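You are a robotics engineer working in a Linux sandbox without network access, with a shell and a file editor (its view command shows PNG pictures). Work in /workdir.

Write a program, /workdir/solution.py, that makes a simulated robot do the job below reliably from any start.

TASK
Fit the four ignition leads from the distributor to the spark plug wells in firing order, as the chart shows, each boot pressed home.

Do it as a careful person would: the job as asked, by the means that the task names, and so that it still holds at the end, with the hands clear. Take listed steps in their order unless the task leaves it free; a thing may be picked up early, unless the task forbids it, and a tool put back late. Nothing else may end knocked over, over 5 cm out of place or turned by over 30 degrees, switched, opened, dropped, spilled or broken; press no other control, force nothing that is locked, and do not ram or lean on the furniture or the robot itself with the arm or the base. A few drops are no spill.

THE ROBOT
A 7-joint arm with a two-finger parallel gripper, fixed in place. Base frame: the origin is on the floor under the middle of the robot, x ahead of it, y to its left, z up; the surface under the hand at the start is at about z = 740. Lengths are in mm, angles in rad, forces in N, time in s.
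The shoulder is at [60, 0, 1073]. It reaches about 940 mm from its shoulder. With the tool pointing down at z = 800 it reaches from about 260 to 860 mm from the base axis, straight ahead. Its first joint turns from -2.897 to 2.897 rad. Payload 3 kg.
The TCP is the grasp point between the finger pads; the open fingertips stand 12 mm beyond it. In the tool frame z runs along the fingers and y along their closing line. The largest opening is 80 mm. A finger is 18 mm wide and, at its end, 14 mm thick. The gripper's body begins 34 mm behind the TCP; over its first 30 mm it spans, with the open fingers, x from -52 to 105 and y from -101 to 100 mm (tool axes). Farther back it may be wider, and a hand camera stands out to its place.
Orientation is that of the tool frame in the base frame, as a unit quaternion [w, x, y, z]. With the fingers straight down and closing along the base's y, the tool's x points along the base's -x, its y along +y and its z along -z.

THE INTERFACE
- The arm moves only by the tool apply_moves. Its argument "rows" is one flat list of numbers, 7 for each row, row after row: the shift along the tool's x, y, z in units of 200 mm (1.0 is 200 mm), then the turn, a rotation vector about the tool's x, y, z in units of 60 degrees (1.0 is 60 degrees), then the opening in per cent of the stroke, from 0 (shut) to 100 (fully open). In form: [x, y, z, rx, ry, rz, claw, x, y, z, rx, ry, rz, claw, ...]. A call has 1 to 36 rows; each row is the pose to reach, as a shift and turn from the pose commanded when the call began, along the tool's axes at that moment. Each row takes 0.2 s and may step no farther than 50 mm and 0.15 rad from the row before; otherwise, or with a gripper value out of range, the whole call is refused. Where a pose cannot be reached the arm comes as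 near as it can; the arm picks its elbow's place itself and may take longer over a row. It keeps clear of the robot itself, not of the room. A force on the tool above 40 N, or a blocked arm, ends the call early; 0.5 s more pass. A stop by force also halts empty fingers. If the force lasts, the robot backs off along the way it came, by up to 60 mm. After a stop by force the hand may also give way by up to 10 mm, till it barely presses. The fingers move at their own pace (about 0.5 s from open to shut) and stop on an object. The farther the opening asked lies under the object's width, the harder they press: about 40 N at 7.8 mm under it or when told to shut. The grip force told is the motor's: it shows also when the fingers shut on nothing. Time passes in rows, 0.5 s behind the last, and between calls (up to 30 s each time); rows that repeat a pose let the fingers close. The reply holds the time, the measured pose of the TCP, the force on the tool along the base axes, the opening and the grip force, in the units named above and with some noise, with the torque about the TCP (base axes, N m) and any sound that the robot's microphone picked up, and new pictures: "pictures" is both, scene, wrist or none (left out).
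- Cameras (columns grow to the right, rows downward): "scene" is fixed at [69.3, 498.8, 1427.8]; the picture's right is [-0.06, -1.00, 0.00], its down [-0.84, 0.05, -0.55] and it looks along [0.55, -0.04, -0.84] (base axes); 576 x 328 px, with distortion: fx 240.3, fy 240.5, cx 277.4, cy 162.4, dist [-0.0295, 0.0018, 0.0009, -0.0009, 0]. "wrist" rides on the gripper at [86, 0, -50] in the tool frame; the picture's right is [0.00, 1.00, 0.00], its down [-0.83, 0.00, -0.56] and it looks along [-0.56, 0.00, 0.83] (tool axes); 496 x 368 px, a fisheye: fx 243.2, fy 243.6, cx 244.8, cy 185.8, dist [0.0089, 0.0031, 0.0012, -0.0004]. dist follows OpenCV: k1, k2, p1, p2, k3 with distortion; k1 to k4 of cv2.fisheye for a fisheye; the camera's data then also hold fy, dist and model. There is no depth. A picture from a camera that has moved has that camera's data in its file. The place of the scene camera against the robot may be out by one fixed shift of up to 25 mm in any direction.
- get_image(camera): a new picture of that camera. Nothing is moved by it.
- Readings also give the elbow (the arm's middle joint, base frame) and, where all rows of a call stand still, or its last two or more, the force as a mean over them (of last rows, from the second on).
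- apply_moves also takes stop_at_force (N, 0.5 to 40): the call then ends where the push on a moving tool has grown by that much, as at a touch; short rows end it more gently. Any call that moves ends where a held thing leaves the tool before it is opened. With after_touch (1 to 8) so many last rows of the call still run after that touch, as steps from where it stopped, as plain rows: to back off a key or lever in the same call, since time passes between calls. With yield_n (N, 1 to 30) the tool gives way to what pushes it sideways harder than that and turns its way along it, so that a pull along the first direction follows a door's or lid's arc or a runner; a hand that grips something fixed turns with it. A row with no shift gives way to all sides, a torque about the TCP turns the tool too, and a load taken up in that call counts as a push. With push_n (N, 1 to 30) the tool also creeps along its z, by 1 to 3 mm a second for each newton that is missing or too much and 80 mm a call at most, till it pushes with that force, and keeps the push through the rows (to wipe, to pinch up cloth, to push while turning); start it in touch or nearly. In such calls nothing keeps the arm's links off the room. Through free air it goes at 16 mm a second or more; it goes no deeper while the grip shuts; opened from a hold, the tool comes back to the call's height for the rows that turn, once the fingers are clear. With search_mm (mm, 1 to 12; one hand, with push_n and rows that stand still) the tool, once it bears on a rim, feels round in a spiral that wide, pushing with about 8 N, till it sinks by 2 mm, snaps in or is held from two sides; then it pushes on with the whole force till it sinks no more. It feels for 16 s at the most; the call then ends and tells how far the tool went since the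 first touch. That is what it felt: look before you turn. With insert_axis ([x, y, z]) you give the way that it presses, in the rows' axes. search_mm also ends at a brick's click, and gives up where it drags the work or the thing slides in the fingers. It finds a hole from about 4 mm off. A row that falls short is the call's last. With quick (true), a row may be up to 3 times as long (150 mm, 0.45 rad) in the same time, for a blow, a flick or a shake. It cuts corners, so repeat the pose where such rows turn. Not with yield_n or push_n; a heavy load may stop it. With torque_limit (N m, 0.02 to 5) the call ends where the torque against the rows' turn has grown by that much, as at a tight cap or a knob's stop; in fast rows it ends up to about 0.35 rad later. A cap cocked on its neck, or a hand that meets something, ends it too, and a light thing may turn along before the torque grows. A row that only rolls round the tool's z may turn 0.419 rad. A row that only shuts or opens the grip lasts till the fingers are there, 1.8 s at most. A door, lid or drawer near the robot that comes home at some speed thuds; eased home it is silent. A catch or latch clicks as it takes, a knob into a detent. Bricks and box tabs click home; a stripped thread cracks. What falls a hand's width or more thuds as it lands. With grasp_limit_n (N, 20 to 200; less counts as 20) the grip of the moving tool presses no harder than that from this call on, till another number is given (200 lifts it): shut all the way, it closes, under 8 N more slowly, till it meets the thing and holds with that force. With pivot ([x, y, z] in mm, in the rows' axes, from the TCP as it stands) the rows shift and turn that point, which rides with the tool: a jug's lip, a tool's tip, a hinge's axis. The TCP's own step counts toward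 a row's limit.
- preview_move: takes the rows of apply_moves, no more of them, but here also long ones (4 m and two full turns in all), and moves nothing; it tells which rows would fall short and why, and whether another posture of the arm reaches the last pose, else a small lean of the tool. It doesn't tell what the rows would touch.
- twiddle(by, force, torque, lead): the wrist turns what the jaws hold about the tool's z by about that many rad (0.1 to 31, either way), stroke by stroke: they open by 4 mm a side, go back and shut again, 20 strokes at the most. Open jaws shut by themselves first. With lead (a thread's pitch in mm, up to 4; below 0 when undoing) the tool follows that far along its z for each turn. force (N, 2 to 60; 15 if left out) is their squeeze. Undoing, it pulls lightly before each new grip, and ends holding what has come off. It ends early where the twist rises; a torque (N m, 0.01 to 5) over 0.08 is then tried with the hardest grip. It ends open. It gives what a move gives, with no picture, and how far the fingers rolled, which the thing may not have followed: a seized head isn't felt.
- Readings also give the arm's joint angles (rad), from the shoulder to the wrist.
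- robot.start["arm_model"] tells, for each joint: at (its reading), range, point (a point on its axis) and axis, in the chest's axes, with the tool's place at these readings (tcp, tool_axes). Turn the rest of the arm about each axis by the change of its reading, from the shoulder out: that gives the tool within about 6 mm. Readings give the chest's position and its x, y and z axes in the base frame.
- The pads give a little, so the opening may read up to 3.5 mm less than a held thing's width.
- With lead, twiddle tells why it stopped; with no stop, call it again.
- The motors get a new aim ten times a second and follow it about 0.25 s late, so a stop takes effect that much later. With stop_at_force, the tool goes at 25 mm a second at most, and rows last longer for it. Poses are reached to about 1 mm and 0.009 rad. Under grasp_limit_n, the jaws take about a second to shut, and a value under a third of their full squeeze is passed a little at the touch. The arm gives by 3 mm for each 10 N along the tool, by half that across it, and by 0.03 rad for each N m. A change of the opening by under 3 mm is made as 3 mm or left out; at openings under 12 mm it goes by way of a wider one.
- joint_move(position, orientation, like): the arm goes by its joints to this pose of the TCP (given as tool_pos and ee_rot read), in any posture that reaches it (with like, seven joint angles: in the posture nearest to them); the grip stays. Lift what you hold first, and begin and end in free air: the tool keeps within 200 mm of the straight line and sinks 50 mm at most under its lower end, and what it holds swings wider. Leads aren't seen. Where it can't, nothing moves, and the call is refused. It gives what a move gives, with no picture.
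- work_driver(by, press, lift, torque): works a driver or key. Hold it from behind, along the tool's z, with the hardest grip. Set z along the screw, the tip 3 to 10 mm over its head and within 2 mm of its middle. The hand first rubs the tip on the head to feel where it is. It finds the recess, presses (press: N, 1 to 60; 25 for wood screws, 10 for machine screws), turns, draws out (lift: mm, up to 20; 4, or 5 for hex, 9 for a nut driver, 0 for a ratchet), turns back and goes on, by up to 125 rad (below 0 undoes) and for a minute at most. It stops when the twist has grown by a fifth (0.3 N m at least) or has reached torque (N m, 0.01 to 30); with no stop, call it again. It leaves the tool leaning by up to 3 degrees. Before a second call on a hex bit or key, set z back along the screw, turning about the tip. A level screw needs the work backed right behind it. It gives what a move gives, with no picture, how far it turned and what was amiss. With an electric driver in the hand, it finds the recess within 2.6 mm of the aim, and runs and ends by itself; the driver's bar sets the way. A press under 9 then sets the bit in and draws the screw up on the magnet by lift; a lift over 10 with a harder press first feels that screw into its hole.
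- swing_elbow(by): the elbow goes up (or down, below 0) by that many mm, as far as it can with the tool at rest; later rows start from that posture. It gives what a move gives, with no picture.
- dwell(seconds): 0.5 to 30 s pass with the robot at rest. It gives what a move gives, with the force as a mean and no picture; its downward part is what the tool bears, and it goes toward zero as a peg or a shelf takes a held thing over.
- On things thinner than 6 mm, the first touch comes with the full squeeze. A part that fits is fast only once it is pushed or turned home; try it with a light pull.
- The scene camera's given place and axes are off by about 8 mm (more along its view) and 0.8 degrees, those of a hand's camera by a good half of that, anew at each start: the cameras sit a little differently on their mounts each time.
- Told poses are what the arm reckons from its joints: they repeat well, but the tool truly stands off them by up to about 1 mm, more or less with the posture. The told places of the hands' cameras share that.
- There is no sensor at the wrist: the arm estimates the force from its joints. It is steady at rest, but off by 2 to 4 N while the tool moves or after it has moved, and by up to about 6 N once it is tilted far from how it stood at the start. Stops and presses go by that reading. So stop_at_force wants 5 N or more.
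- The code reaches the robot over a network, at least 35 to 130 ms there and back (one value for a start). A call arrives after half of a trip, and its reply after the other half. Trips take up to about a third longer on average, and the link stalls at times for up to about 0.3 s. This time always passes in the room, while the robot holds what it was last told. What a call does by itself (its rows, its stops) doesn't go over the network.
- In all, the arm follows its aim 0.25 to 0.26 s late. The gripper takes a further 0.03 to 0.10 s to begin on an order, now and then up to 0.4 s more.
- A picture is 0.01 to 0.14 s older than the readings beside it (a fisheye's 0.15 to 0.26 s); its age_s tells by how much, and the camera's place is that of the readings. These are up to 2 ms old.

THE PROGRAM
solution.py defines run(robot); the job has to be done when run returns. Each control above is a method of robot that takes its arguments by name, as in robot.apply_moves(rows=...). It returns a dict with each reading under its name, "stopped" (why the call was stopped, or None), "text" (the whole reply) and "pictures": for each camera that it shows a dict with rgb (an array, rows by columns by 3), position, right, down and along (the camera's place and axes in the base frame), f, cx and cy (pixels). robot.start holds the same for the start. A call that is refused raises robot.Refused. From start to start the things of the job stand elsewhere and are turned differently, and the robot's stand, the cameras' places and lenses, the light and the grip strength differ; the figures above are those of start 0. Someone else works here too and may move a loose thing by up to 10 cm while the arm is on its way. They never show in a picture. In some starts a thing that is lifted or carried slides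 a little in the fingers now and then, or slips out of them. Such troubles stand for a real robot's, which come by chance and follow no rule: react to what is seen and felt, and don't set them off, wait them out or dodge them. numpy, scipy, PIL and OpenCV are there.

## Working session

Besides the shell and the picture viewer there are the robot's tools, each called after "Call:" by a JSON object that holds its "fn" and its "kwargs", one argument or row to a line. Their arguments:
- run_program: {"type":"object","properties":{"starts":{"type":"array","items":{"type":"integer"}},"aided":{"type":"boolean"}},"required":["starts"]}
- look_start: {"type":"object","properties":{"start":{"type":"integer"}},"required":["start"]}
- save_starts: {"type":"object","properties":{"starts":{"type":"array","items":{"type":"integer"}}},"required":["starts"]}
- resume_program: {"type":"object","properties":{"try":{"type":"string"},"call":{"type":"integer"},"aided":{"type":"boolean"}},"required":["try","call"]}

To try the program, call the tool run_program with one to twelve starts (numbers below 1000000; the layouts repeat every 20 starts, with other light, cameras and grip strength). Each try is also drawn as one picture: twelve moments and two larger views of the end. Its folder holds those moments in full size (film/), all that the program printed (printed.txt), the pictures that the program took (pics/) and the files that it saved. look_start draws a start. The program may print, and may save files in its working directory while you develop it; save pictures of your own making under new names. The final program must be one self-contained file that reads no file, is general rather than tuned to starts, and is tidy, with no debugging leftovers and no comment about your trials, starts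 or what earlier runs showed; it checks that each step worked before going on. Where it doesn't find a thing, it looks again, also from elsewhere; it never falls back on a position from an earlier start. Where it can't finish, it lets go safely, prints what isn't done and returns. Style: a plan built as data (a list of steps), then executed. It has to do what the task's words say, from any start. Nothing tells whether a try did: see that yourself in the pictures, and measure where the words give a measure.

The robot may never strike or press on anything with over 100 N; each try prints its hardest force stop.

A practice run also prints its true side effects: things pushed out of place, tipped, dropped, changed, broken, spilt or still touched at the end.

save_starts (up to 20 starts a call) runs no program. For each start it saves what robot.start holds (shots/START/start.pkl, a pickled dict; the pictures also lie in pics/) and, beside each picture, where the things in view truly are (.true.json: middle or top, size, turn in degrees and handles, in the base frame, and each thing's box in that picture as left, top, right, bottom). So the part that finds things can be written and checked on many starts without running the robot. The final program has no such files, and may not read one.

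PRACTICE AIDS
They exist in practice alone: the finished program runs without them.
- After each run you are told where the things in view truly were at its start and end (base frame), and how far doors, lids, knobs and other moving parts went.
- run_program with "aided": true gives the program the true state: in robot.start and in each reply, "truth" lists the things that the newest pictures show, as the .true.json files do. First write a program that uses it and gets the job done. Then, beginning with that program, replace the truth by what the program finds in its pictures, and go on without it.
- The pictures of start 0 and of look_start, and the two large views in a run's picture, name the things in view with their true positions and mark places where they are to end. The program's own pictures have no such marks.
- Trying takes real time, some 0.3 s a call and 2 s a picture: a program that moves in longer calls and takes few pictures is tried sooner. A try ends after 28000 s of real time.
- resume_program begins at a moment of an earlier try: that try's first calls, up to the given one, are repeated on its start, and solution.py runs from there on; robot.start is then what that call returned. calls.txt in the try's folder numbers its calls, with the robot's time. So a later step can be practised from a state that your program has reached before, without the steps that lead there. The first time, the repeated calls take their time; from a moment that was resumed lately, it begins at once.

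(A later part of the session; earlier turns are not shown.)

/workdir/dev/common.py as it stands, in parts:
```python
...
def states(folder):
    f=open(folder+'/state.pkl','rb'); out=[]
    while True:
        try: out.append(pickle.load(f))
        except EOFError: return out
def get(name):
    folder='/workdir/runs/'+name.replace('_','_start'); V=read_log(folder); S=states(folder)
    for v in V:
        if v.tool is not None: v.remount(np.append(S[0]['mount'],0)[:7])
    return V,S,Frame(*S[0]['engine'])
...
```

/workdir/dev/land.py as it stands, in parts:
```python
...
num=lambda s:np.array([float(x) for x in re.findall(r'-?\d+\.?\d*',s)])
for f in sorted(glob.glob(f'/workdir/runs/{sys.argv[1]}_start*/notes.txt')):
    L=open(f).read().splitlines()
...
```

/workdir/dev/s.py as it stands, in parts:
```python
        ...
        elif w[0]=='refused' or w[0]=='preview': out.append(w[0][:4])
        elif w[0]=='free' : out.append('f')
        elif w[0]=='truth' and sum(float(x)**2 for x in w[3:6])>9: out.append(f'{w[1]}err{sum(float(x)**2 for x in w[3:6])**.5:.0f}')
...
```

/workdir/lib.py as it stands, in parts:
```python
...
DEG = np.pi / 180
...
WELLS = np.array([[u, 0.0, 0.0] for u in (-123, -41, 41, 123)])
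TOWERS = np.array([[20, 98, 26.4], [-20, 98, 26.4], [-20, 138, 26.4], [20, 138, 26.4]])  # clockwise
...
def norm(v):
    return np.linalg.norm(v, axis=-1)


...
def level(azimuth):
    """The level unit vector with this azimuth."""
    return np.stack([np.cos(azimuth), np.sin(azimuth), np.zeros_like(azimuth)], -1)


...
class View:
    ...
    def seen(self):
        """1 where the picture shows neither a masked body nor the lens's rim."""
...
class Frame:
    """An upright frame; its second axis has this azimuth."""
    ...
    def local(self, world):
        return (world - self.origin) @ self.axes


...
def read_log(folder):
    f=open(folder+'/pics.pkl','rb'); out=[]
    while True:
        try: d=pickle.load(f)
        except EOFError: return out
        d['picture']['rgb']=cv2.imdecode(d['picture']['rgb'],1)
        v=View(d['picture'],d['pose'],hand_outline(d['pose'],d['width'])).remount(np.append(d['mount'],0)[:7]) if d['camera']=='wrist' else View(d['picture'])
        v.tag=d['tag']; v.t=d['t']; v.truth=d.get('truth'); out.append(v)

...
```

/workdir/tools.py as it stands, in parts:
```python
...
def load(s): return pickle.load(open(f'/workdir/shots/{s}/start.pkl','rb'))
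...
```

```bash
cd /workdir; cp -r src tmp/src_019; sed -i "s/elif w\[0\]=='free' : out.append('f')/elif w[0]=='free' : out.append('f')\n        elif w[0]=='NB': out.append(w[1].upper())/" dev/s.py; python dev/s.py 019 22 23 24 25 29 31 32 34 | sed 's/!boot is not home yet/!nh/g' | cut -c1-700
```

```text
== 22 All four leads are fitted. 
1P@31 c7a40 c8a40 d1 p-0 | 1D@117 f c2a50 d1 p-1 
2P@209 c23a-70 c24a-70 d1 p4 p-2 | 2D@326 f f f c1a50 POP c11a50 !nh | 2D.1@458 c4a40 c7a40 d1 p-0 !nh | 2D.2@547 f c56a50 !something is in fingers' way | 2D.3@612 f f c30a-60 d1 p-1 
3P@728 c4a45 c3a45 d1 p-1 | 3D@825 f c29a50 d15 p0 
4P@977 c39a90 c10a90 refu refu c4a40 c13a40 d1 p-1 | 4D@1193 f c16a50 !something is in fingers' way | 4D.1@1265 f c22a50 d1 p4 p4 p4 p4 p5 !nh | 4D.2@1402 c4a50 p7 p7 p4 p2 p2 !nh | 4D.3@1508 c4a50 p7 p7 p6 p6 p6 !nh | 4D.4@1613 | check @1643 | stand @1658
== 23 Not done: seat the fourth lead's distributor boot; check all boots; stand clear 
1P@31 c5a45 c12a45 d4 p7 p-0 | 1D@157 f c5a50 d4 p0 
2P@248 c25a-70 c24a-70 helderr5 d6 p1 | 2D@352 f f f c1a50 THUD POP c13a50 !nh | 2D.1@471 c34a45 c11a45 helderr4 d4 p-0 !nh | 2D.2@571 f f c17a50 helderr4 d5 p-0 SNAG 
3P@691 c39a90 c15a90 c12a-70 c6a-70 d2 p-0 | 3D@858 f c25a50 d1 p0 
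4P@952 c39a90 c5a90 refu c4a45 c17a45 d4 p-0 | 4D@1137 f f f c3a50 POP c18a50 !nh | 4D.1@1273 c4a45 c143a45 d2 p5 p2 p4 !nh | 4D.2@1379 f f f c4a40 POP c24a40 THUD !nh | 4D.3@1522 studyerr3 c12a-70 c15a-70 helderr3 d5 p-0 !nh | 4D.4@1628 f freeerr6 c48a40 POP d6 p3 F40 p2 p-5 p-6 !nh | 4D.5@1778 f THUD f f f f f c2a50 POP c18a50 !nh | 4D.6@1951 !no loose lead is in sight | 4D.7@1976 !no loose lead is in sight | 4D.8@2006 !no loose lead is in sight
== 24 Not done: seat the fourth lead's plug boot; seat the fourth lead's distributor b 
1P@33 c7a45 c12a45 d1 p7 p-2 | 1D@127 f freeerr5 c10a50 d2 p-0 
2P@207 c17a-70 ready0.38 c28a-70 d5 p-0 | 2D@314 f freeerr8 c52a40 !fingers did not close on distributor boot alone SNAG prev prev prev | 2D.1@391 f f c52a40 helderr4 d1 p1 p-7 
3P@515 c40a110 ready0.52 c16a110 c69a90 ready0.57 c28a90 c13a-70 ready0.54 c8a-70 d1 p-1 | 3D@760 f f f c1a50 POP c28a50 !nh | 3D.1@885 c4a40 c4a40 d6 p-0 !nh | 3D.2@991 f f f f f f c4a50 POP c30a50 THUD !nh | 3D.3@1184 c7a40 c12a40 d5 p-0 !nh | 3D.4@1284 f f f f f f f f f c1a50 POP c28a50 THUD !nh | 3D.5@1531 c12a-70 c7a-70 d2 p-1 !nh | 3D.6@1626 f f f f f f f freeerr4 c46a40 d1 p-1 prev 
4P@1815 c93a90 c21a90 c39a90 ready0.47 c18a90 !no loose lead is in sight | 4P.1@1986 !no loose lead is in sight | 4P.2@2021 !no loose lead is in sight | 4P.3@2053 !no loose lead is in sight | 4P.4@2085 !no loose lead is in sight | 4P.5@2120 !no loose lead is in sight | 4P.6@2150 !no loose lead is in sight | 4P.7@2180 !no loose lead is in sight | 4P.8@2211 !no loose lead is in sight
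== 25 All four leads are fitted. 
1P@32 c7a40 c9a40 d1 p1 | 1D@122 f c4a50 d1 p0 
2P@202 c20a-70 c15a-70 d4 p-0 | 2D@302 f f f c1a50 THUD POP c15a50 !nh | 2D.1@415 c77a45 !something is in fingers' way | 2D.2@478 c82a-90 c12a-90 c4a40 c6a40 d1 p0 !nh | 2D.3@660 f c8a40 d7 p0 
3P@773 c19a45 c15a45 d1 p-1 THUD | 3D@879 f f f c1a50 POP c21a50 !nh | 3D.1@1008 c35a-70 c32a-70 d1 p0 !nh | 3D.2@1096 f c39a50 d1 p0 
4P@1191 c39a90 c6a90 refu c7a45 c80a45 d1 p3 p-1 | 4D@1382 f c16a40 d1 p6 p6 p4 p4 p0 | check @1513 | stand @1528
== 29 All four leads are fitted. 
1P@30 c7a40 c10a40 d7 p1 | 1D@142 f c2a50 helderr59 d1 p-2 p-4 p-4 p-3 !nh | 1D.1@273 f f freeerr5 c6a60 POP c25a60 !nh | 1D.2@405 c8a40 c12a40 helderr7 d6 p-1 !nh | 1D.3@524 f c63a60 helderr6 d11 p9 p8 p-0 
2P@649 c4a45 c6a45 d4 p0 | 2D@750 f c6a50 d4 p0 
3P@845 c31a-80 c40a-80 helderr3 d24 !boot found no way in c10a-86 | 3P.1@1004 c4a45 c4a45 d6 p-1 | 3D@1128 f freeerr4 c55a50 !fingers did not close on distributor boot alone | 3D.1@1197 f c175a30 d4 p-0 
4P@1300 c39a90 c4a90 c4a45 c11a45 d4 p-0 | 4D@1495 f c13a50 d1 p0 | check @1595 | stand @1612
== 31 All four leads are fitted. 
1P@33 c4a45 c12a45 d6 p-0 | 1D@142 f freeerr4 c12a50 helderr4 d5 p-0 
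2P@238 c94a-90 c29a-90 c48a-90 c26a-90 studyerr4 c11a45 c34a45 refu helderr4 d11 p-0 THUD | 2D@546 f f freeerr15 c3a50 POP c12a50 !nh | 2D.1@641 c4a45 c10a45 d2 p-0 !nh | 2D.2@729 refu refu refu refu !arm found no way | 2D.3@772 f c33a50 d4 p-0 SNAG prev prev prev 
3P@880 c13a-70 c5a-70 helderr3 d1 p4 | 3D@978 f c20a50 d4 p-0 
4P@1083 c54a90 c10a90 c7a40 c18a40 d2 p-0 | 4D@1244 f c24a50 d4 p0 | check @1345 | stand @1362
== 32 Not done: seat the fourth lead's plug boot; seat the fourth lead's distributor b 
1P@32 c54a90 c19a90 c4a45 c12a45 d1 p1 | 1D@201 f c12a50 d5 p0 
2P@301 c18a-70 c23a-70 d4 p0 | 2D@410 f c46a40 d4 p-0 
3P@510 c14a-70 ready0.49 c6a-70 d5 p-0 | 3D@609 f freeerr4 c18a50 helderr4 d5 p-0 
4P@716 c88a90 c16a90 c90a90 c7a90 c82a90 c7a90 !no lead comes to lie well | 4P.1@942 c85a55 c10a55 c82a90 c10a90 c85a-90 c15a-90 !no lead comes to lie well | 4P.2@1180 c87a110 c10a110 c82a-90 c8a-90 c86a90 c10a90 !no lead comes to lie well | 4P.3@1420 c85a90 c12a90 c84a-70 c12a-70 c85a90 c13a90 !no lead comes to lie well | 4P.4@1649 c82a-90 c11a-90 c85a-90 c7a-90 c85a90 c14a90 !no lead comes to lie well | 4P.5@1891 c84a70 c11a70 c85a-90 c10a-90 c85a-90 c12a-90 !no lead comes to lie well | 4P.6@2123 c86a-90 c10a-90 c82a90 c8a90 c85a90 !something is in fingers' way | 4P.7@2332 c85a-90 c16a-90 c85a-90 c16a-90 c85a-90 c7a-90 !no lead comes to lie well | 4P.8@2583 c85a-90 c7a-90 c82a90 c14a90 F40
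== 34 All four leads are fitted. 
1P@33 c6a45 c13a45 d1 p0 | 1D@126 f c6a50 d4 p-0 
2P@221 c8a45 c22a45 d4 p0 | 2D@329 f c4a50 POP c18a50 !nh | 2D.1@417 c25a-70 c23a-70 d1 p8 p1 p2 !nh | 2D.2@526 f c11a50 d1 p1 prev 
3P@614 c4a40 c5a40 d1 p-0 | 3D@706 f c42a50 d1 p1 
4P@802 c12a-70 ready0.59 c14a-70 d4 p8 p-2 | 4D@915 f c20a40 d4 p-0 | check @1028 | stand @1044
```

```bash
cd /workdir; cat > dev/so.py <<'E'
"""so.py file: per order, the troubles in offline runs"""
import sys,re
for l in open(sys.argv[1]):
    w=l.split()
    if len(w)==1: print('\nORDER',w[0]); continue
    o=[]
    for seg in l.split('|')[1:]:
        F=[int(x) for x in re.findall(r'F(\d+)@',seg)]
        if '!' in seg or 'snag' in seg or max(F+[0])>13: o.append(seg[:2]+(f'F{max(F)}' if F else '')+('s' if 'snag' in seg else '')+('!'+seg.split('!')[1][:9].replace(' ','') if '!' in seg else ''))
    if o or w[1]!='OK': print(w[0],w[1],' '.join(o),end='; ')
E
python dev/so.py tmp/o.out
```

```text
ORDER 3412
0 FAIL 4PF14 4DF16!bootisn 4D!leadslip 4DF56!armwass; 3 OK 3PF42!armwass; 10 OK 1DF46s 4PF43!armwass; 12 FAIL 2DF6!fingersd 2D!bootisn 2D!bootisn; 18 OK 3DF24s; 
ORDER 1342
1 FAIL 4DF14!something 4DF50s!fingersd 4DF40!armwass; 0 FAIL 4P!noleadc 4P!noleadc 4P!noleadc; 3 FAIL 3PF51!armwass 3PF45!armwass 4DF49s!armwass 4DF59!armwass 4DF43!armwass; 4 FAIL 1DF46!something 1DF8!fingersd 4DF24s!something 4DF46s!armwass 4DF45s!armwass; 5 OK 3D!bootisn 3D!bootisn; 7 OK 4DF27; 
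```

```bash
cd /workdir/dev; cat common.py; cat > lands.py <<'E'
"""lands.py RUN: where the pins truly came to stand"""
from common import *
import re
for d in sorted(glob.glob(f'/workdir/runs/{sys.argv[1]}_start*')):
    T=[]; f=open(d+'/pics.pkl','rb')
    while True:
        try: T.append(pickle.load(f)['truth'])
        except EOFError: break
    E=Frame(*states(d)[0]['engine']); mv=None; want=False; prev=None
    for l in open(d+'/notes.txt'):
        w=l.replace('[',' ').replace(']',' ').replace(',',' ').split()
        if not w: continue
        if w[0]=='move': prev,mv=mv,w
        if w[0]=='landing': spot=np.array(w[1:4],float); want=1; i=mv.index('->'); end=np.array(mv[i+1:i+4],float); info=f"a{mv[4]:>4} from {prev[8]:>4},{prev[9]:>4} {prev[12]},{prev[13]:>3} {mv[i+4]:>5}"; well=WELLS[np.abs(WELLS[:,0]-end[0]).argmin()]; seen=[]; A=(float(mv[i+4][1:])-90*np.sign(float(mv[4])))*DEG
        if w[0]=='STEP' and want==2: want=3
        if w[0]=='pic' and want in(1,3):
            P=[t for t in T[int(w[1])] or [] if 'distributor' in t['name'] and min(norm(E.local(np.array(t['centre']))-TOWERS-[0,0,10]))>6]
            t=min(P,key=lambda t:norm(E.local(np.array(t['centre']))-well),default=None)
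            if t and norm(E.local(np.array(t['centre']))-well)<140:
                c=E.local(np.array(t['centre']))-well; seen.append(f"side {c@level(A+np.pi/2):3.0f} ahead {-c@level(A):3.0f} z {c[2]:3.0f} tilt {t.get('tilt')}")
            elif want==1: seen.append(' '*30)
            else: continue
            if want==3: s=spot-well; print(d[-2:],f'w{well[0]:4.0f}',info,f"aim {s@level(A+np.pi/2):3.0f},{-s@level(A):3.0f} |",' | '.join(seen))
            want+=1
E
python lands.py 019
```

```text
import sys; sys.path.insert(0,'/workdir')
from lib import *
import lib,tools,pickle,glob,time
def states(folder):
    f=open(folder+'/state.pkl','rb'); out=[]
    while True:
        try: out.append(pickle.load(f))
        except EOFError: return out
def get(name):
    folder='/workdir/runs/'+name.replace('_','_start'); V=read_log(folder); S=states(folder)
    for v in V:
        if v.tool is not None: v.remount(np.append(S[0]['mount'],0)[:7])
    return V,S,Frame(*S[0]['engine'])
def quiet(): lib.note=lambda *a:None
def truth_of(views,boot):
    T=[t for v in views if v.truth for t in v.truth if ('spark' if boot.kind is PLUG else 'distributor') in t['name']]
    c=boot.at(-3 if boot.kind is PLUG else -9.5); t=min(T,key=lambda t:norm(c-t['centre']))
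    return c-t['centre'],t
def draw(view,boots,scale=4,size=60,gamma=0.6,lines=()):
    c=view.project(boots[0].at(-5)); im=np.asarray(view.picture['rgb'])
    M=np.array([[scale,0,scale*(size-c[0])],[0,scale,scale*(size-c[1])]]); o=cv2.warpAffine(im,M,(2*size*scale,)*2,flags=cv2.INTER_CUBIC)
    o=(255*(o/255.)**gamma).astype(np.uint8)
    for b,col in zip(boots,((255,255,0),(0,255,255),(255,0,255),(0,255,0))*4):
        P,_,u=outline(b,view)
        for p in view.project(P[u>0])@M[:,:2].T+M[:,2]: cv2.circle(o,tuple(np.round(p).astype(int)),1,col,-1)
    for l in lines:
        for p in view.project(l)@M[:,:2].T+M[:,2]: cv2.circle(o,tuple(np.round(p).astype(int)),1,(255,255,255),-1)
    return o
20 w  41 a  40 from  311,  -2 t,  0   h15 aim  53,  2 | side  14 ahead  10 z  24 tilt 12 | side   2 ahead  17 z  24 tilt 20
20 w 123 a  45 from  323,-122 t,  0  h158 aim  50,  3 | side  48 ahead   8 z  25 tilt 10 | side  45 ahead   4 z  25 tilt 1
20 w-123 a  40 from -366,   6 t,  0   h15 aim  53,  2 | side  49 ahead   1 z  25 tilt 10 | side  45 ahead   0 z  25 tilt 5
20 w -41 a  40 from -309, -89 t,  0    h8 aim  50,  5 | side  43 ahead  -0 z  25 tilt 9 | side  39 ahead   0 z  25 tilt 4
22 w  41 a  40 from  328, -79 t,  0  h157 aim  55,  6 | side  51 ahead  -2 z  25 tilt 8 | side  47 ahead  -2 z  25 tilt 6
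22 w 123 a -70 from -316,  38 t,  0 h-150 aim -51,  6 | side  69 ahead  11 z -23 tilt 9 | side  64 ahead   2 z -37 tilt 7
22 w 123 a  40 from  315, -63 t,  0  h150 aim  51,  6 | side  24 ahead   7 z  23 tilt 25 | side  32 ahead  12 z  24 tilt 20
22 w-123 a  45 from -437, -49 t,  0    h7 aim  52,  2 | side  45 ahead  -7 z  25 tilt 10 | side  42 ahead  -7 z  25 tilt 8
22 w -41 a  40 from  314, -85 t,  0    h7 aim  50,  6 | side  34 ahead -18 z  25 tilt 6 | side  36 ahead -10 z  24 tilt 12
23 w  41 a  45 from  338, -43 t,  0    h8 aim  52,  1 | side  47 ahead  -3 z  27 tilt 11 | side  43 ahead  -4 z  27 tilt 8
23 w 123 a -70 from -412, -24 t,  0  h-52 aim  45, 25 |                                | side  80 ahead  63 z  10 tilt 90
23 w 123 a  45 from  328, -88 t, -9   h15 aim -52,  2 | side  67 ahead -40 z -19 tilt 57 | side  62 ahead -45 z  -9 tilt 67
23 w-123 a -70 from -287, -86 t,  0  h173 aim  55,  7 | side  30 ahead  -3 z  28 tilt 5 | side  52 ahead  -0 z  26 tilt 14
23 w -41 a  45 from  282, -82 t,  0    h8 aim  50,  5 | side  43 ahead  -7 z  27 tilt 9 | side  39 ahead  -5 z  27 tilt 3
23 w -41 a  45 from  281, -82 t,  0   h30 aim  52, -7 | side  40 ahead -17 z  37 tilt 2 | side  46 ahead  -8 z  26 tilt 14
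23 w -41 a -70 from  328, -77 t,  0  h165 aim -50,  3 | side -70 ahead   2 z  26 tilt 16 | side -71 ahead   1 z  26 tilt 14
24 w  41 a  45 from -283, -67 t,  0   h15 aim  53,  2 | side  24 ahead   3 z  25 tilt 10 | side  31 ahead  13 z  25 tilt 3
24 w 123 a -70 from -401,-104 t,  0  h-68 aim  40, 35 | side  38 ahead  29 z  24 tilt 11 | side  36 ahead  23 z  24 tilt 18
24 w-123 a -70 from  412, -85 t,  0  h172 aim  51,  3 | side  44 ahead  -6 z  25 tilt 9 | side  41 ahead  -5 z  25 tilt 8
24 w-123 a  40 from  285, -84 t,  0   h-0 aim  55, -0 | side  45 ahead  14 z  24 tilt 14 | side  42 ahead  10 z  25 tilt 3
24 w-123 a  40 from  306, -81 t,  0   h22 aim  51,  1 | side   2 ahead  77 z -32 tilt 10 | side  10 ahead  67 z -37 tilt 10
24 w-123 a -70 from  282, -85 t, -8  h172 aim  51,  3 | side  52 ahead  28 z  22 tilt 33 | side  47 ahead  24 z  22 tilt 34
25 w  41 a  40 from -296, -83 t,  0  h158 aim  55,  5 | side  50 ahead  -5 z  25 tilt 8 | side  46 ahead  -5 z  25 tilt 6
25 w 123 a -70 from -388,  -8 t,  0  h-30 aim  51,  6 |                                | side  71 ahead   8 z  10 tilt 75
25 w 123 a  40 from  309,  53 t,  0  h158 aim  50,  3 | side  45 ahead  -4 z  25 tilt 10 | side  42 ahead  -4 z  25 tilt 7
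25 w-123 a  45 from  461, -56 t,  0  h165 aim -53,  2 |                                | side -75 ahead -14 z  12 tilt 26
25 w-123 a -70 from -278, -77 t,  0   h75 aim -31, 40 | side -36 ahead  30 z  24 tilt 14 | side -35 ahead  26 z  24 tilt 18
25 w -41 a  45 from  306, -32 t,  0   h23 aim  53, -1 | side  46 ahead -30 z  25 tilt 9 | side  43 ahead -26 z  24 tilt 16
26 w  41 a  40 from  317, -89 t,  0  h157 aim  55,  6 | side  52 ahead  -5 z  26 tilt 8 | side  48 ahead  -5 z  26 tilt 6
26 w 123 a  45 from -427, -28 t,  0  h157 aim  50,  4 | side  45 ahead  -7 z  26 tilt 10 | side  41 ahead  -6 z  26 tilt 7
26 w-123 a  45 from  306, -29 t,  0   h22 aim  53, -4 | side  44 ahead -23 z  26 tilt 11 | side  42 ahead -25 z  26 tilt 3
26 w -41 a  45 from -287, -85 t,  0    h7 aim  50,  6 | side  41 ahead  -9 z  26 tilt 9 | side  38 ahead  -4 z  26 tilt 8
27 w  41 a  40 from -326, -75 t,  0  h157 aim  55,  6 | side  40 ahead  11 z  20 tilt 40 | side  38 ahead   7 z  22 tilt 30
27 w 123 a  45 from  356, -30 t,  0  h157 aim  50,  4 | side  47 ahead   1 z  25 tilt 11 | side  44 ahead  -1 z  25 tilt 4
27 w-123 a -70 from -403,  46 t,  0  h172 aim  55,  4 | side  50 ahead  -4 z  25 tilt 11 | side  46 ahead  -5 z  25 tilt 9
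27 w -41 a  45 from  309,  -9 t,  0   h22 aim  53,  0 | side  28 ahead  25 z  27 tilt 5 | side  30 ahead  27 z  25 tilt 7
29 w  41 a  40 from -392, -91 t,  0  h157 aim  55,  6 | side  53 ahead   0 z  26 tilt 8 | side  49 ahead  -1 z  26 tilt 3
29 w  41 a  40 from -297, -97 t,  0   h22 aim -55,  5 | side -30 ahead  20 z  17 tilt 55 | side -38 ahead   9 z  20 tilt 46
29 w 123 a  45 from  392, -56 t,  0  h157 aim  50,  4 | side  48 ahead  -5 z  26 tilt 7 | side  45 ahead  -2 z  26 tilt 9
29 w-123 a -80 from -216,-121 t,  0  h120 aim  41, 31 | side  16 ahead  24 z  26 tilt 9 | side -34 ahead -106 z -61 tilt 90
29 w-123 a  45 from -287, -86 t,  0    h7 aim  52,  2 | side  13 ahead  13 z  25 tilt 14 | side   8 ahead  18 z  20 tilt 46
29 w -41 a  45 from  309,  -7 t,  0    h7 aim  50,  6 | side  45 ahead  -0 z  26 tilt 4 | side  42 ahead   3 z  26 tilt 7
31 w  41 a  45 from  317, -67 t,  0    h7 aim  52,  2 | side  49 ahead  13 z  25 tilt 12 | side  45 ahead  10 z  26 tilt 7
31 w 123 a  45 from  215, -65 t,  0  h112 aim  36, 36 | side  43 ahead  -4 z  47 tilt 42 | side -65 ahead -32 z -36 tilt 8
31 w 123 a  45 from  279,-107 t,  0   h22 aim -50,  3 | side -45 ahead  -2 z  26 tilt 9 | side -42 ahead  -4 z  26 tilt 4
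31 w-123 a -70 from -289, -84 t,  0  h180 aim  51,  0 | side  49 ahead  -3 z  26 tilt 6 | side  46 ahead  -1 z  26 tilt 8
31 w -41 a  40 from  232,   0 t,  0   h-0 aim  49, -0 | side  34 ahead  -6 z  26 tilt 11 | side  43 ahead  -6 z  26 tilt 6
32 w  41 a  45 from  328,  20 t,  0    h7 aim  52,  2 | side  44 ahead  -7 z  26 tilt 10 | side  40 ahead  -6 z  26 tilt 6
32 w 123 a -70 from -274, -94 t,  0  h-60 aim  41, 31 | side  37 ahead  17 z  25 tilt 12 | side  34 ahead  16 z  26 tilt 11
32 w-123 a -70 from -379, -72 t,  0  h172 aim  51,  3 | side  50 ahead  -4 z  26 tilt 9 | side  47 ahead  -4 z  26 tilt 6
34 w  41 a  45 from  232,-136 t,  0    h0 aim  51,  4 | side  50 ahead   1 z  25 tilt 7 | side  46 ahead   1 z  25 tilt 3
34 w 123 a  45 from -214,-130 t,  0  h120 aim  41, 31 | side   7 ahead  14 z  24 tilt 14 | side   2 ahead  17 z  17 tilt 50
34 w 123 a -70 from -376, -56 t,  0  h-52 aim  45, 25 | side  40 ahead  15 z  25 tilt 10 | side  37 ahead  13 z  25 tilt 4
34 w-123 a  40 from  268, -95 t,  0   h23 aim  51,  0 | side  27 ahead  -1 z  27 tilt 11 | side  37 ahead  -1 z  25 tilt 4
34 w -41 a -70 from  350,  29 t,  0  h165 aim  50,  1 | side  50 ahead  -5 z  25 tilt 10 | side  47 ahead  -6 z  25 tilt 6
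38 w  41 a  45 from  398, -43 t,  0    h8 aim  52,  1 | side  47 ahead  -7 z  26 tilt 11 | side  43 ahead  -6 z  26 tilt 9
38 w 123 a -70 from -368, -80 t,  0  h-52 aim  45, 25 | side  39 ahead  13 z  26 tilt 10 | side  37 ahead  11 z  26 tilt 8
38 w-123 a -70 from -281, -55 t,  0  h173 aim  55,  7 | side  49 ahead   2 z  26 tilt 6 | side  46 ahead   1 z  26 tilt 3
38 w -41 a  40 from  281, -82 t,  0    h8 aim  50,  5 | side  47 ahead  -6 z  26 tilt 7 | side  43 ahead  -5 z  26 tilt 3
```

```bash
cd /workdir; cat dev/v1.py dev/v3.py dev/v2.py; for s in 23 25 31; do echo == $s; awk '/STEP seat the second lead.s plug/{p=1} p&&/landing/{q=1} q{print} /STEP seat the second lead.s distributor boot 1/{exit}' runs/019_start$s/notes.txt | grep -v "^   mv" | head -22 | cut -c1-110 | awk '/pic/{printf "%s ",$2; next}{print}'; done
```

```text
import sys; sys.path.insert(0,'/workdir')
from lib import *
import tools
ims=[]
for a in sys.argv[1:]:
    if '_' in a: V=read_log('runs/'+a.replace('_','_start')); name=a
    else:
        im=np.asarray(V[int(a)].picture['rgb']).copy()
        im=(255*(im/255.)**0.75).astype(np.uint8)
        im=cv2.resize(im,(496,368),interpolation=cv2.INTER_CUBIC); cv2.putText(im,f'{name}:{a}',(3,14),0,0.5,(255,255,0)); ims.append(im)
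tools.save('v.png',tools.tile(ims,3))
"""v3.py run pics...: like v1 but scene pictures are cropped round the engine"""
import sys; sys.path.insert(0,'/workdir')
from lib import *
import tools
ims=[]
for a in sys.argv[1:]:
    if '_' in a:
        d='runs/'+a.replace('_','_start'); V=read_log(d); name=a; E=pickle.load(open(d+'/state.pkl','rb'))['engine']
    else:
        v=V[int(a)]; im=np.asarray(v.picture['rgb']).copy()
        im=(255*(im/255.)**0.75).astype(np.uint8)
        if im.shape[1]>500:
            p=v.picture; dd=np.array(E[0])+[0,0,110]+60*level(E[1])*0-p['position']; z=dd@p['along']; c=np.array([p['cx']+p['f']*(dd@p['right'])/z,p['cy']+p['f']*(dd@p['down'])/z])
            s=2.6; im=cv2.warpAffine(im,np.array([[s,0,248-s*c[0]],[0,s,200-s*c[1]]]),(496,368),flags=cv2.INTER_CUBIC)
        cv2.putText(im,f'{name}:{a}',(3,14),0,0.5,(255,255,0)); ims.append(im)
tools.save('v.png',tools.tile(ims,3))
"""v2.py run_start state_index pic_offsets... : draws a logged state over pictures (offsets from the state's picture count)"""
from common import *
ims=[]
def overlay(v,s,scale=1.3):
    im=cv2.resize((255*(np.asarray(v.picture['rgb'])/255.)**0.7).astype(np.uint8),None,fx=scale,fy=scale,interpolation=cv2.INTER_CUBIC)
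    for (boots,line),col in zip(s['leads'],((255,255,0),(0,255,255),(255,0,255),(0,255,0),(255,128,0),(255,255,255))):
        for p in v.project(line): cv2.circle(im,tuple(((p+.5)*scale).astype(int)),1,col,-1)
        for k,(sh,ax) in boots.items():
            b=Boot(PLUG if 'plug' in k else PIN,sh,ax); P=(v.project(np.array([b.tail,b.tip]))+.5)*scale
            cv2.line(im,*[tuple(p.astype(int)) for p in P],col,1)
    return im
if __name__=='__main__':
    for a in sys.argv[1:]:
        if '_' in a: V,S,E=get(a); name=a
        elif a[0]=='s': s=S[int(a[1:])]
        elif a[0]=='t': s=min(S,key=lambda s:abs(V[s['n']-1].t-float(a[1:])))
        else:
            i=int(a) if int(a)>=0 else s['n']+int(a)
            im=overlay(V[i],s); cv2.putText(im,f'{name}:{i} t{V[i].t}',(3,14),0,0.5,(255,255,0)); ims.append(im)
    tools.save('v.png',tools.tile(ims,2))
== 23
  landing [76. 20.  0.]
43   truth held est-true [-4.17  0.32  2.53] tilt 0.41 6 yaw 82.00
  try [-0.29  0.89  3.95]
  try [ 0.79 -0.26  4.1 ]
  try [-2.21  9.31  4.34]
  try [-3.   -0.24  3.9 ]
  try [4.83 0.3  4.19]
  try [-6.25  0.34 -4.12]
  press [ 1.66 -0.25  0.63] 3 [-2.1 -1.7  0.4]
STEP seat the second lead's distributor boot 0 352.20
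44 45 46 47 48 49   free []
50 51   free []
52 == 25
  landing [76. 20.  0.]
39   truth held est-true [-1.13 -0.21 -0.18] tilt 0.29 1 yaw 105.00
  try [ 0.02  0.45 -1.12]
  try [-1.44 -0.6  -2.9 ]
  try [-2.15  9.88 -0.29]
  try [-1.4  -0.51 -9.29]
  press [ 0.39 -0.05 -0.01] 3 [-2.9 -5.3  2.8]
STEP seat the second lead's distributor boot 0 302.50
40 41 42 43 44 45   free []
46 47     found distributor boot [283.9 -81.9 -60.2] [ 0.48 -0.87  0.09] 0.56
  free [np.float64(0.1)]
48 49 == 31
  landing [76. 20.  0.]
62   truth held est-true [-3.63  1.51 -0.67] tilt 0.33 11 yaw -98.00
  try [-0.07  0.23  0.74]
  try [2.13 0.03 0.67]
  try [-3.54  9.51  0.82]
  try [-3.    0.2   0.88]
  try [ 5.88 -0.28  0.79]
  try [-6.21 -0.37  0.64]
  try [ 0.1  -2.26  0.8 ]
  try [8.7  0.08 0.64]
  try [-4.23 -1.74  0.74]
  try [6.71 0.18 0.4 ]
  try [10.3  0.6 -6.8]
  press [-1.   -0.23 -0.34] 3 [-2.3 -3.1  2.3]
STEP seat the second lead's distributor boot 0 546.20
63 64 65 66 67 68 
```

```bash
cd /workdir; python dev/v1.py 019_23 43 45 48 019_25 39 41 44 019_31 62 64 67
```

```text
(no output)
```

View /workdir/tmp/v.png

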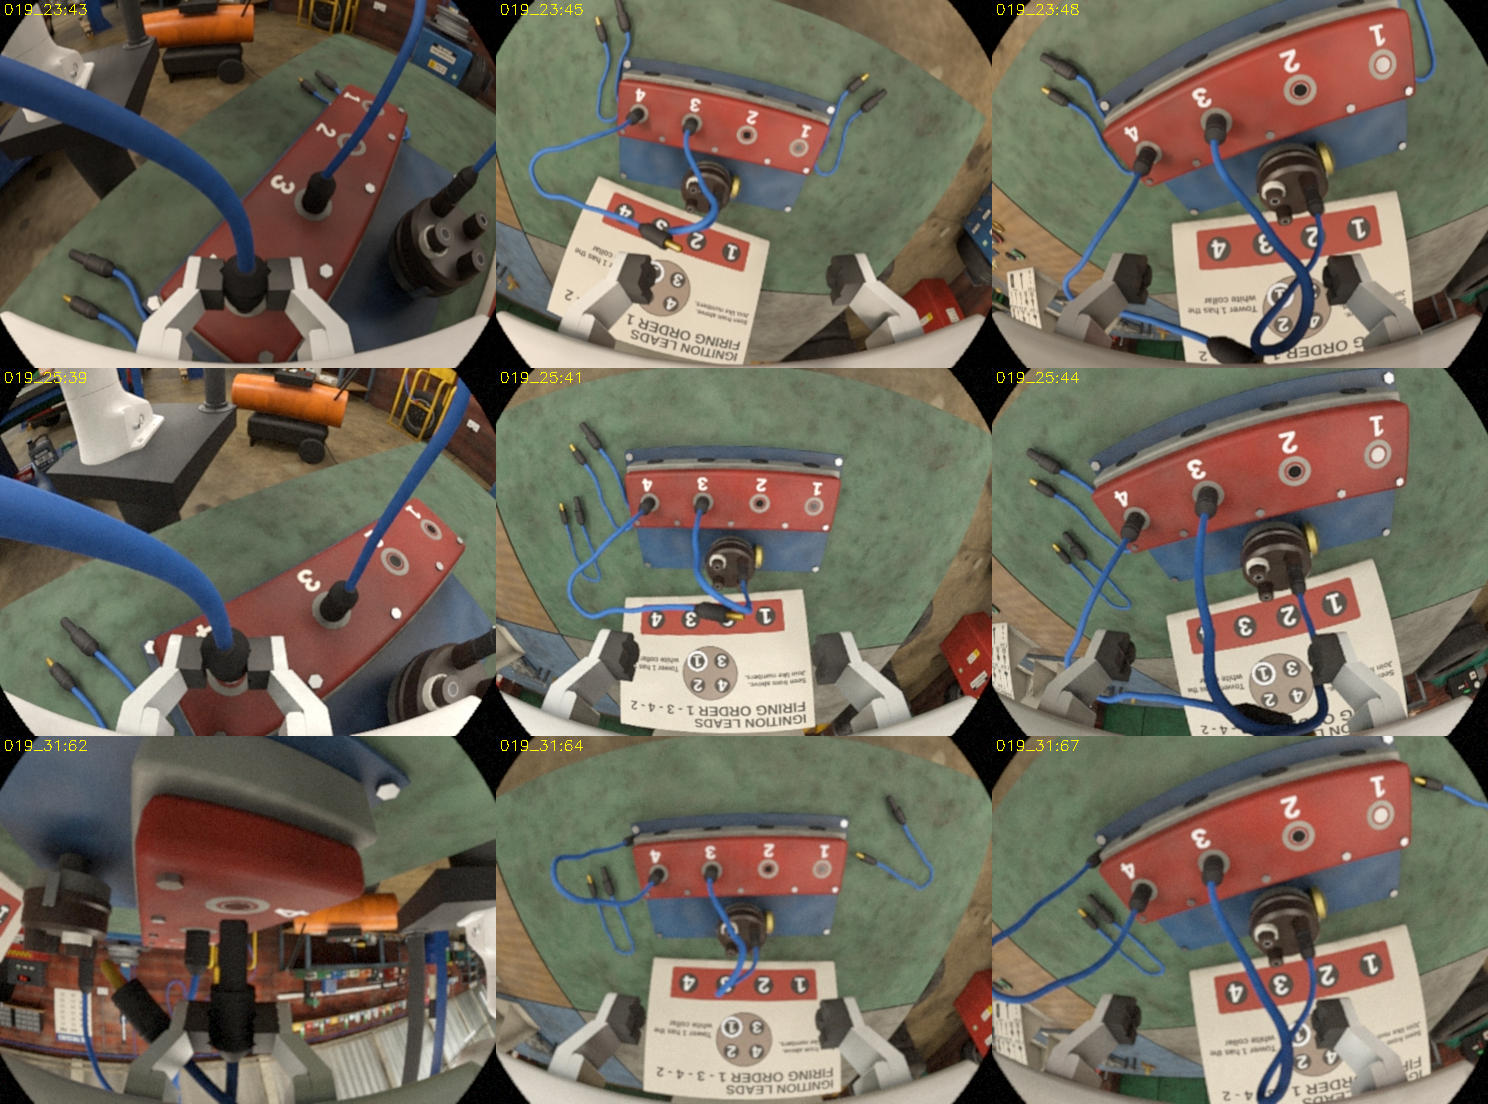

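```bash
cd /workdir; cat > dev/st.py <<'E'
"""st.py run_start t0 t1: notes without moves"""
import sys
t=0; o=''
for l in open('/workdir/runs/'+sys.argv[1].replace('_','_start')+'/notes.txt'):
    w=l.split()
    if not w: continue
    if w[0]=='mv': t=float(w[1])
    elif float(sys.argv[2])<=t<=float(sys.argv[3]): o+=w[1]+w[2][0].replace('w','')+' ' if w[0]=='pic' else l.strip().replace('np.float64','')[:150]+'\n'
print(o)
E
python dev/st.py 019_24 760 830; python dev/st.py 019_24 1930 2022; python dev/st.py 019_23 1137 1210;  python dev/st.py 019_32 716 800
```

```text
STEP seat the third lead's distributor boot 0 760.50
90 91 92 93 94 95 free []
96 97 free []
98 99 free []
100 101 move cost 1.00 alpha 50 [13.3  0.  13.7] [-125, -1, 18] h-75 t[0, -50] -> [-125, -1, 305] h-75 t[0, 0] q [ 2.12  0.61 -1.31  1.59  0.6   1.4   1.28]

move cost 17.99 alpha 90 [18.8  0.   7.4] [-311, -84, 305] h34 t[0, 0] -> [-311, -84, -52] h34 t[0, 0] q [ 1.39  0.26 -0.    1.61  0.    1.27  0.  ]
233 234 235 236 237 found plug boot [-307.2 -101.1  -58. ] [ 0.4  -0.88  0.25] 0.63
found plug boot [-358.3 -119.4  -61.9] [ 0.93 -0.26 -0.25] 0.55
pairs []
238 239 240 241 found plug boot [-288.7 -117.7  -57.1] [ 0.67 -0.03  0.74] 0.59
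found plug boot [-29.   74.2  60. ] [-0.83  0.43 -0.35] 0.56
pairs []
loose []
TROUBLE no loose lead is in sight
242 243s STEP seat the fourth lead's plug boot 1 1986.10
244 245 246 247 248 found plug boot [-306.1 -103.1  -56.3] [ 0.42 -0.89  0.2 ] 0.64
pairs []
249 250 251 252 found distributor boot [-68.7  51.  -32. ] [-0.87 -0.47  0.16] 0.64
found plug boot [-285.8 -117.7  -50.6] [ 0.99 -0.13  0.09] 0.59
found plug boot [  1.4  56.7 -31.6] [ 0.73 -0.35  0.59] 0.57
pairs [(28, (-0.06))]
loose []
TROUBLE no loose lead is in sight
253 254s STEP seat the fourth lead's plug boot 2 2021.20

STEP seat the fourth lead's distributor boot 0 1137.20
131 132 133 134 135 136 found distributor boot [-7.5 -1.8 13.8] [-0.11 -0.1  -0.99] 0.66
found distributor boot [-57.5  51.2 -35.7] [ 0.27 -0.49 -0.83] 0.65
found distributor boot [-32.1 114.   48.9] [-0.55 -0.19  0.82] 0.62
found distributor boot [-16.7  51.4 -35.3] [ 0.86 -0.5  -0.  ] 0.58
free [(0.41), (0.02), (0.14), (-0.0)] [-1.  0.  1.] False
137 138 found distributor boot [ 1.5 -5.2 15.8] [ 0.11 -0.19 -0.98] 0.63
found distributor boot [28.3 19.9  3. ] [-0.7   0.67 -0.23] 0.57
free [(0.42), (0.22)] [ 0. -1.  1.] False
139 140 found distributor boot [-0.  -4.7 14.7] [ 0.08 -0.17 -0.98] 0.64
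found distributor boot [-139.     7.2    9.8] [-0.72 -0.4  -0.57] 0.55
free [(0.44), (-0.02)] [-0. -0.  1.] False
141 
STEP seat the fourth lead's plug boot 0 716.00
78 79 80 81 82 found plug boot [269.7  49.4 -57.7] [-0.2  -0.98  0.09] 0.80
found distributor boot [284.4  47.9 -60.3] [-0.46 -0.89  0.03] 0.74
pairs [(26, (0.31))]
loose ['pd-1']
choices [(89, 0)]
83 84 truth study est-true [ 0.76 -1.66 -0.11] tilt 90.00 90 yaw -59.00
move cost 87.77 alpha 90 [19.  0. 10.] [283, 117, -55] h171 t[0, -3] -> [176, 39, 305] h171 t[0, 0] q [ 0.54  1.02 -0.    1.13 -0.    1.04 -3.23]
85 86s hang ahead/left/up [ -31.6   21.4 -225.8] tilt 21
move cost 15.52 alpha 90 [18.1  0.  10. ] [307, -83, 305] h-21 t[0, 0] -> [307, -83, -55] h-21 t[0, 0] q [0.42 0.03 0.   1.92 0.   1.19 0.  ]
87 
```

```bash
cd /workdir; python dev/v1.py 019_24 94 95 236 019_23 135 136 019_32 83 84 93 94
```

```text
(no output)
```

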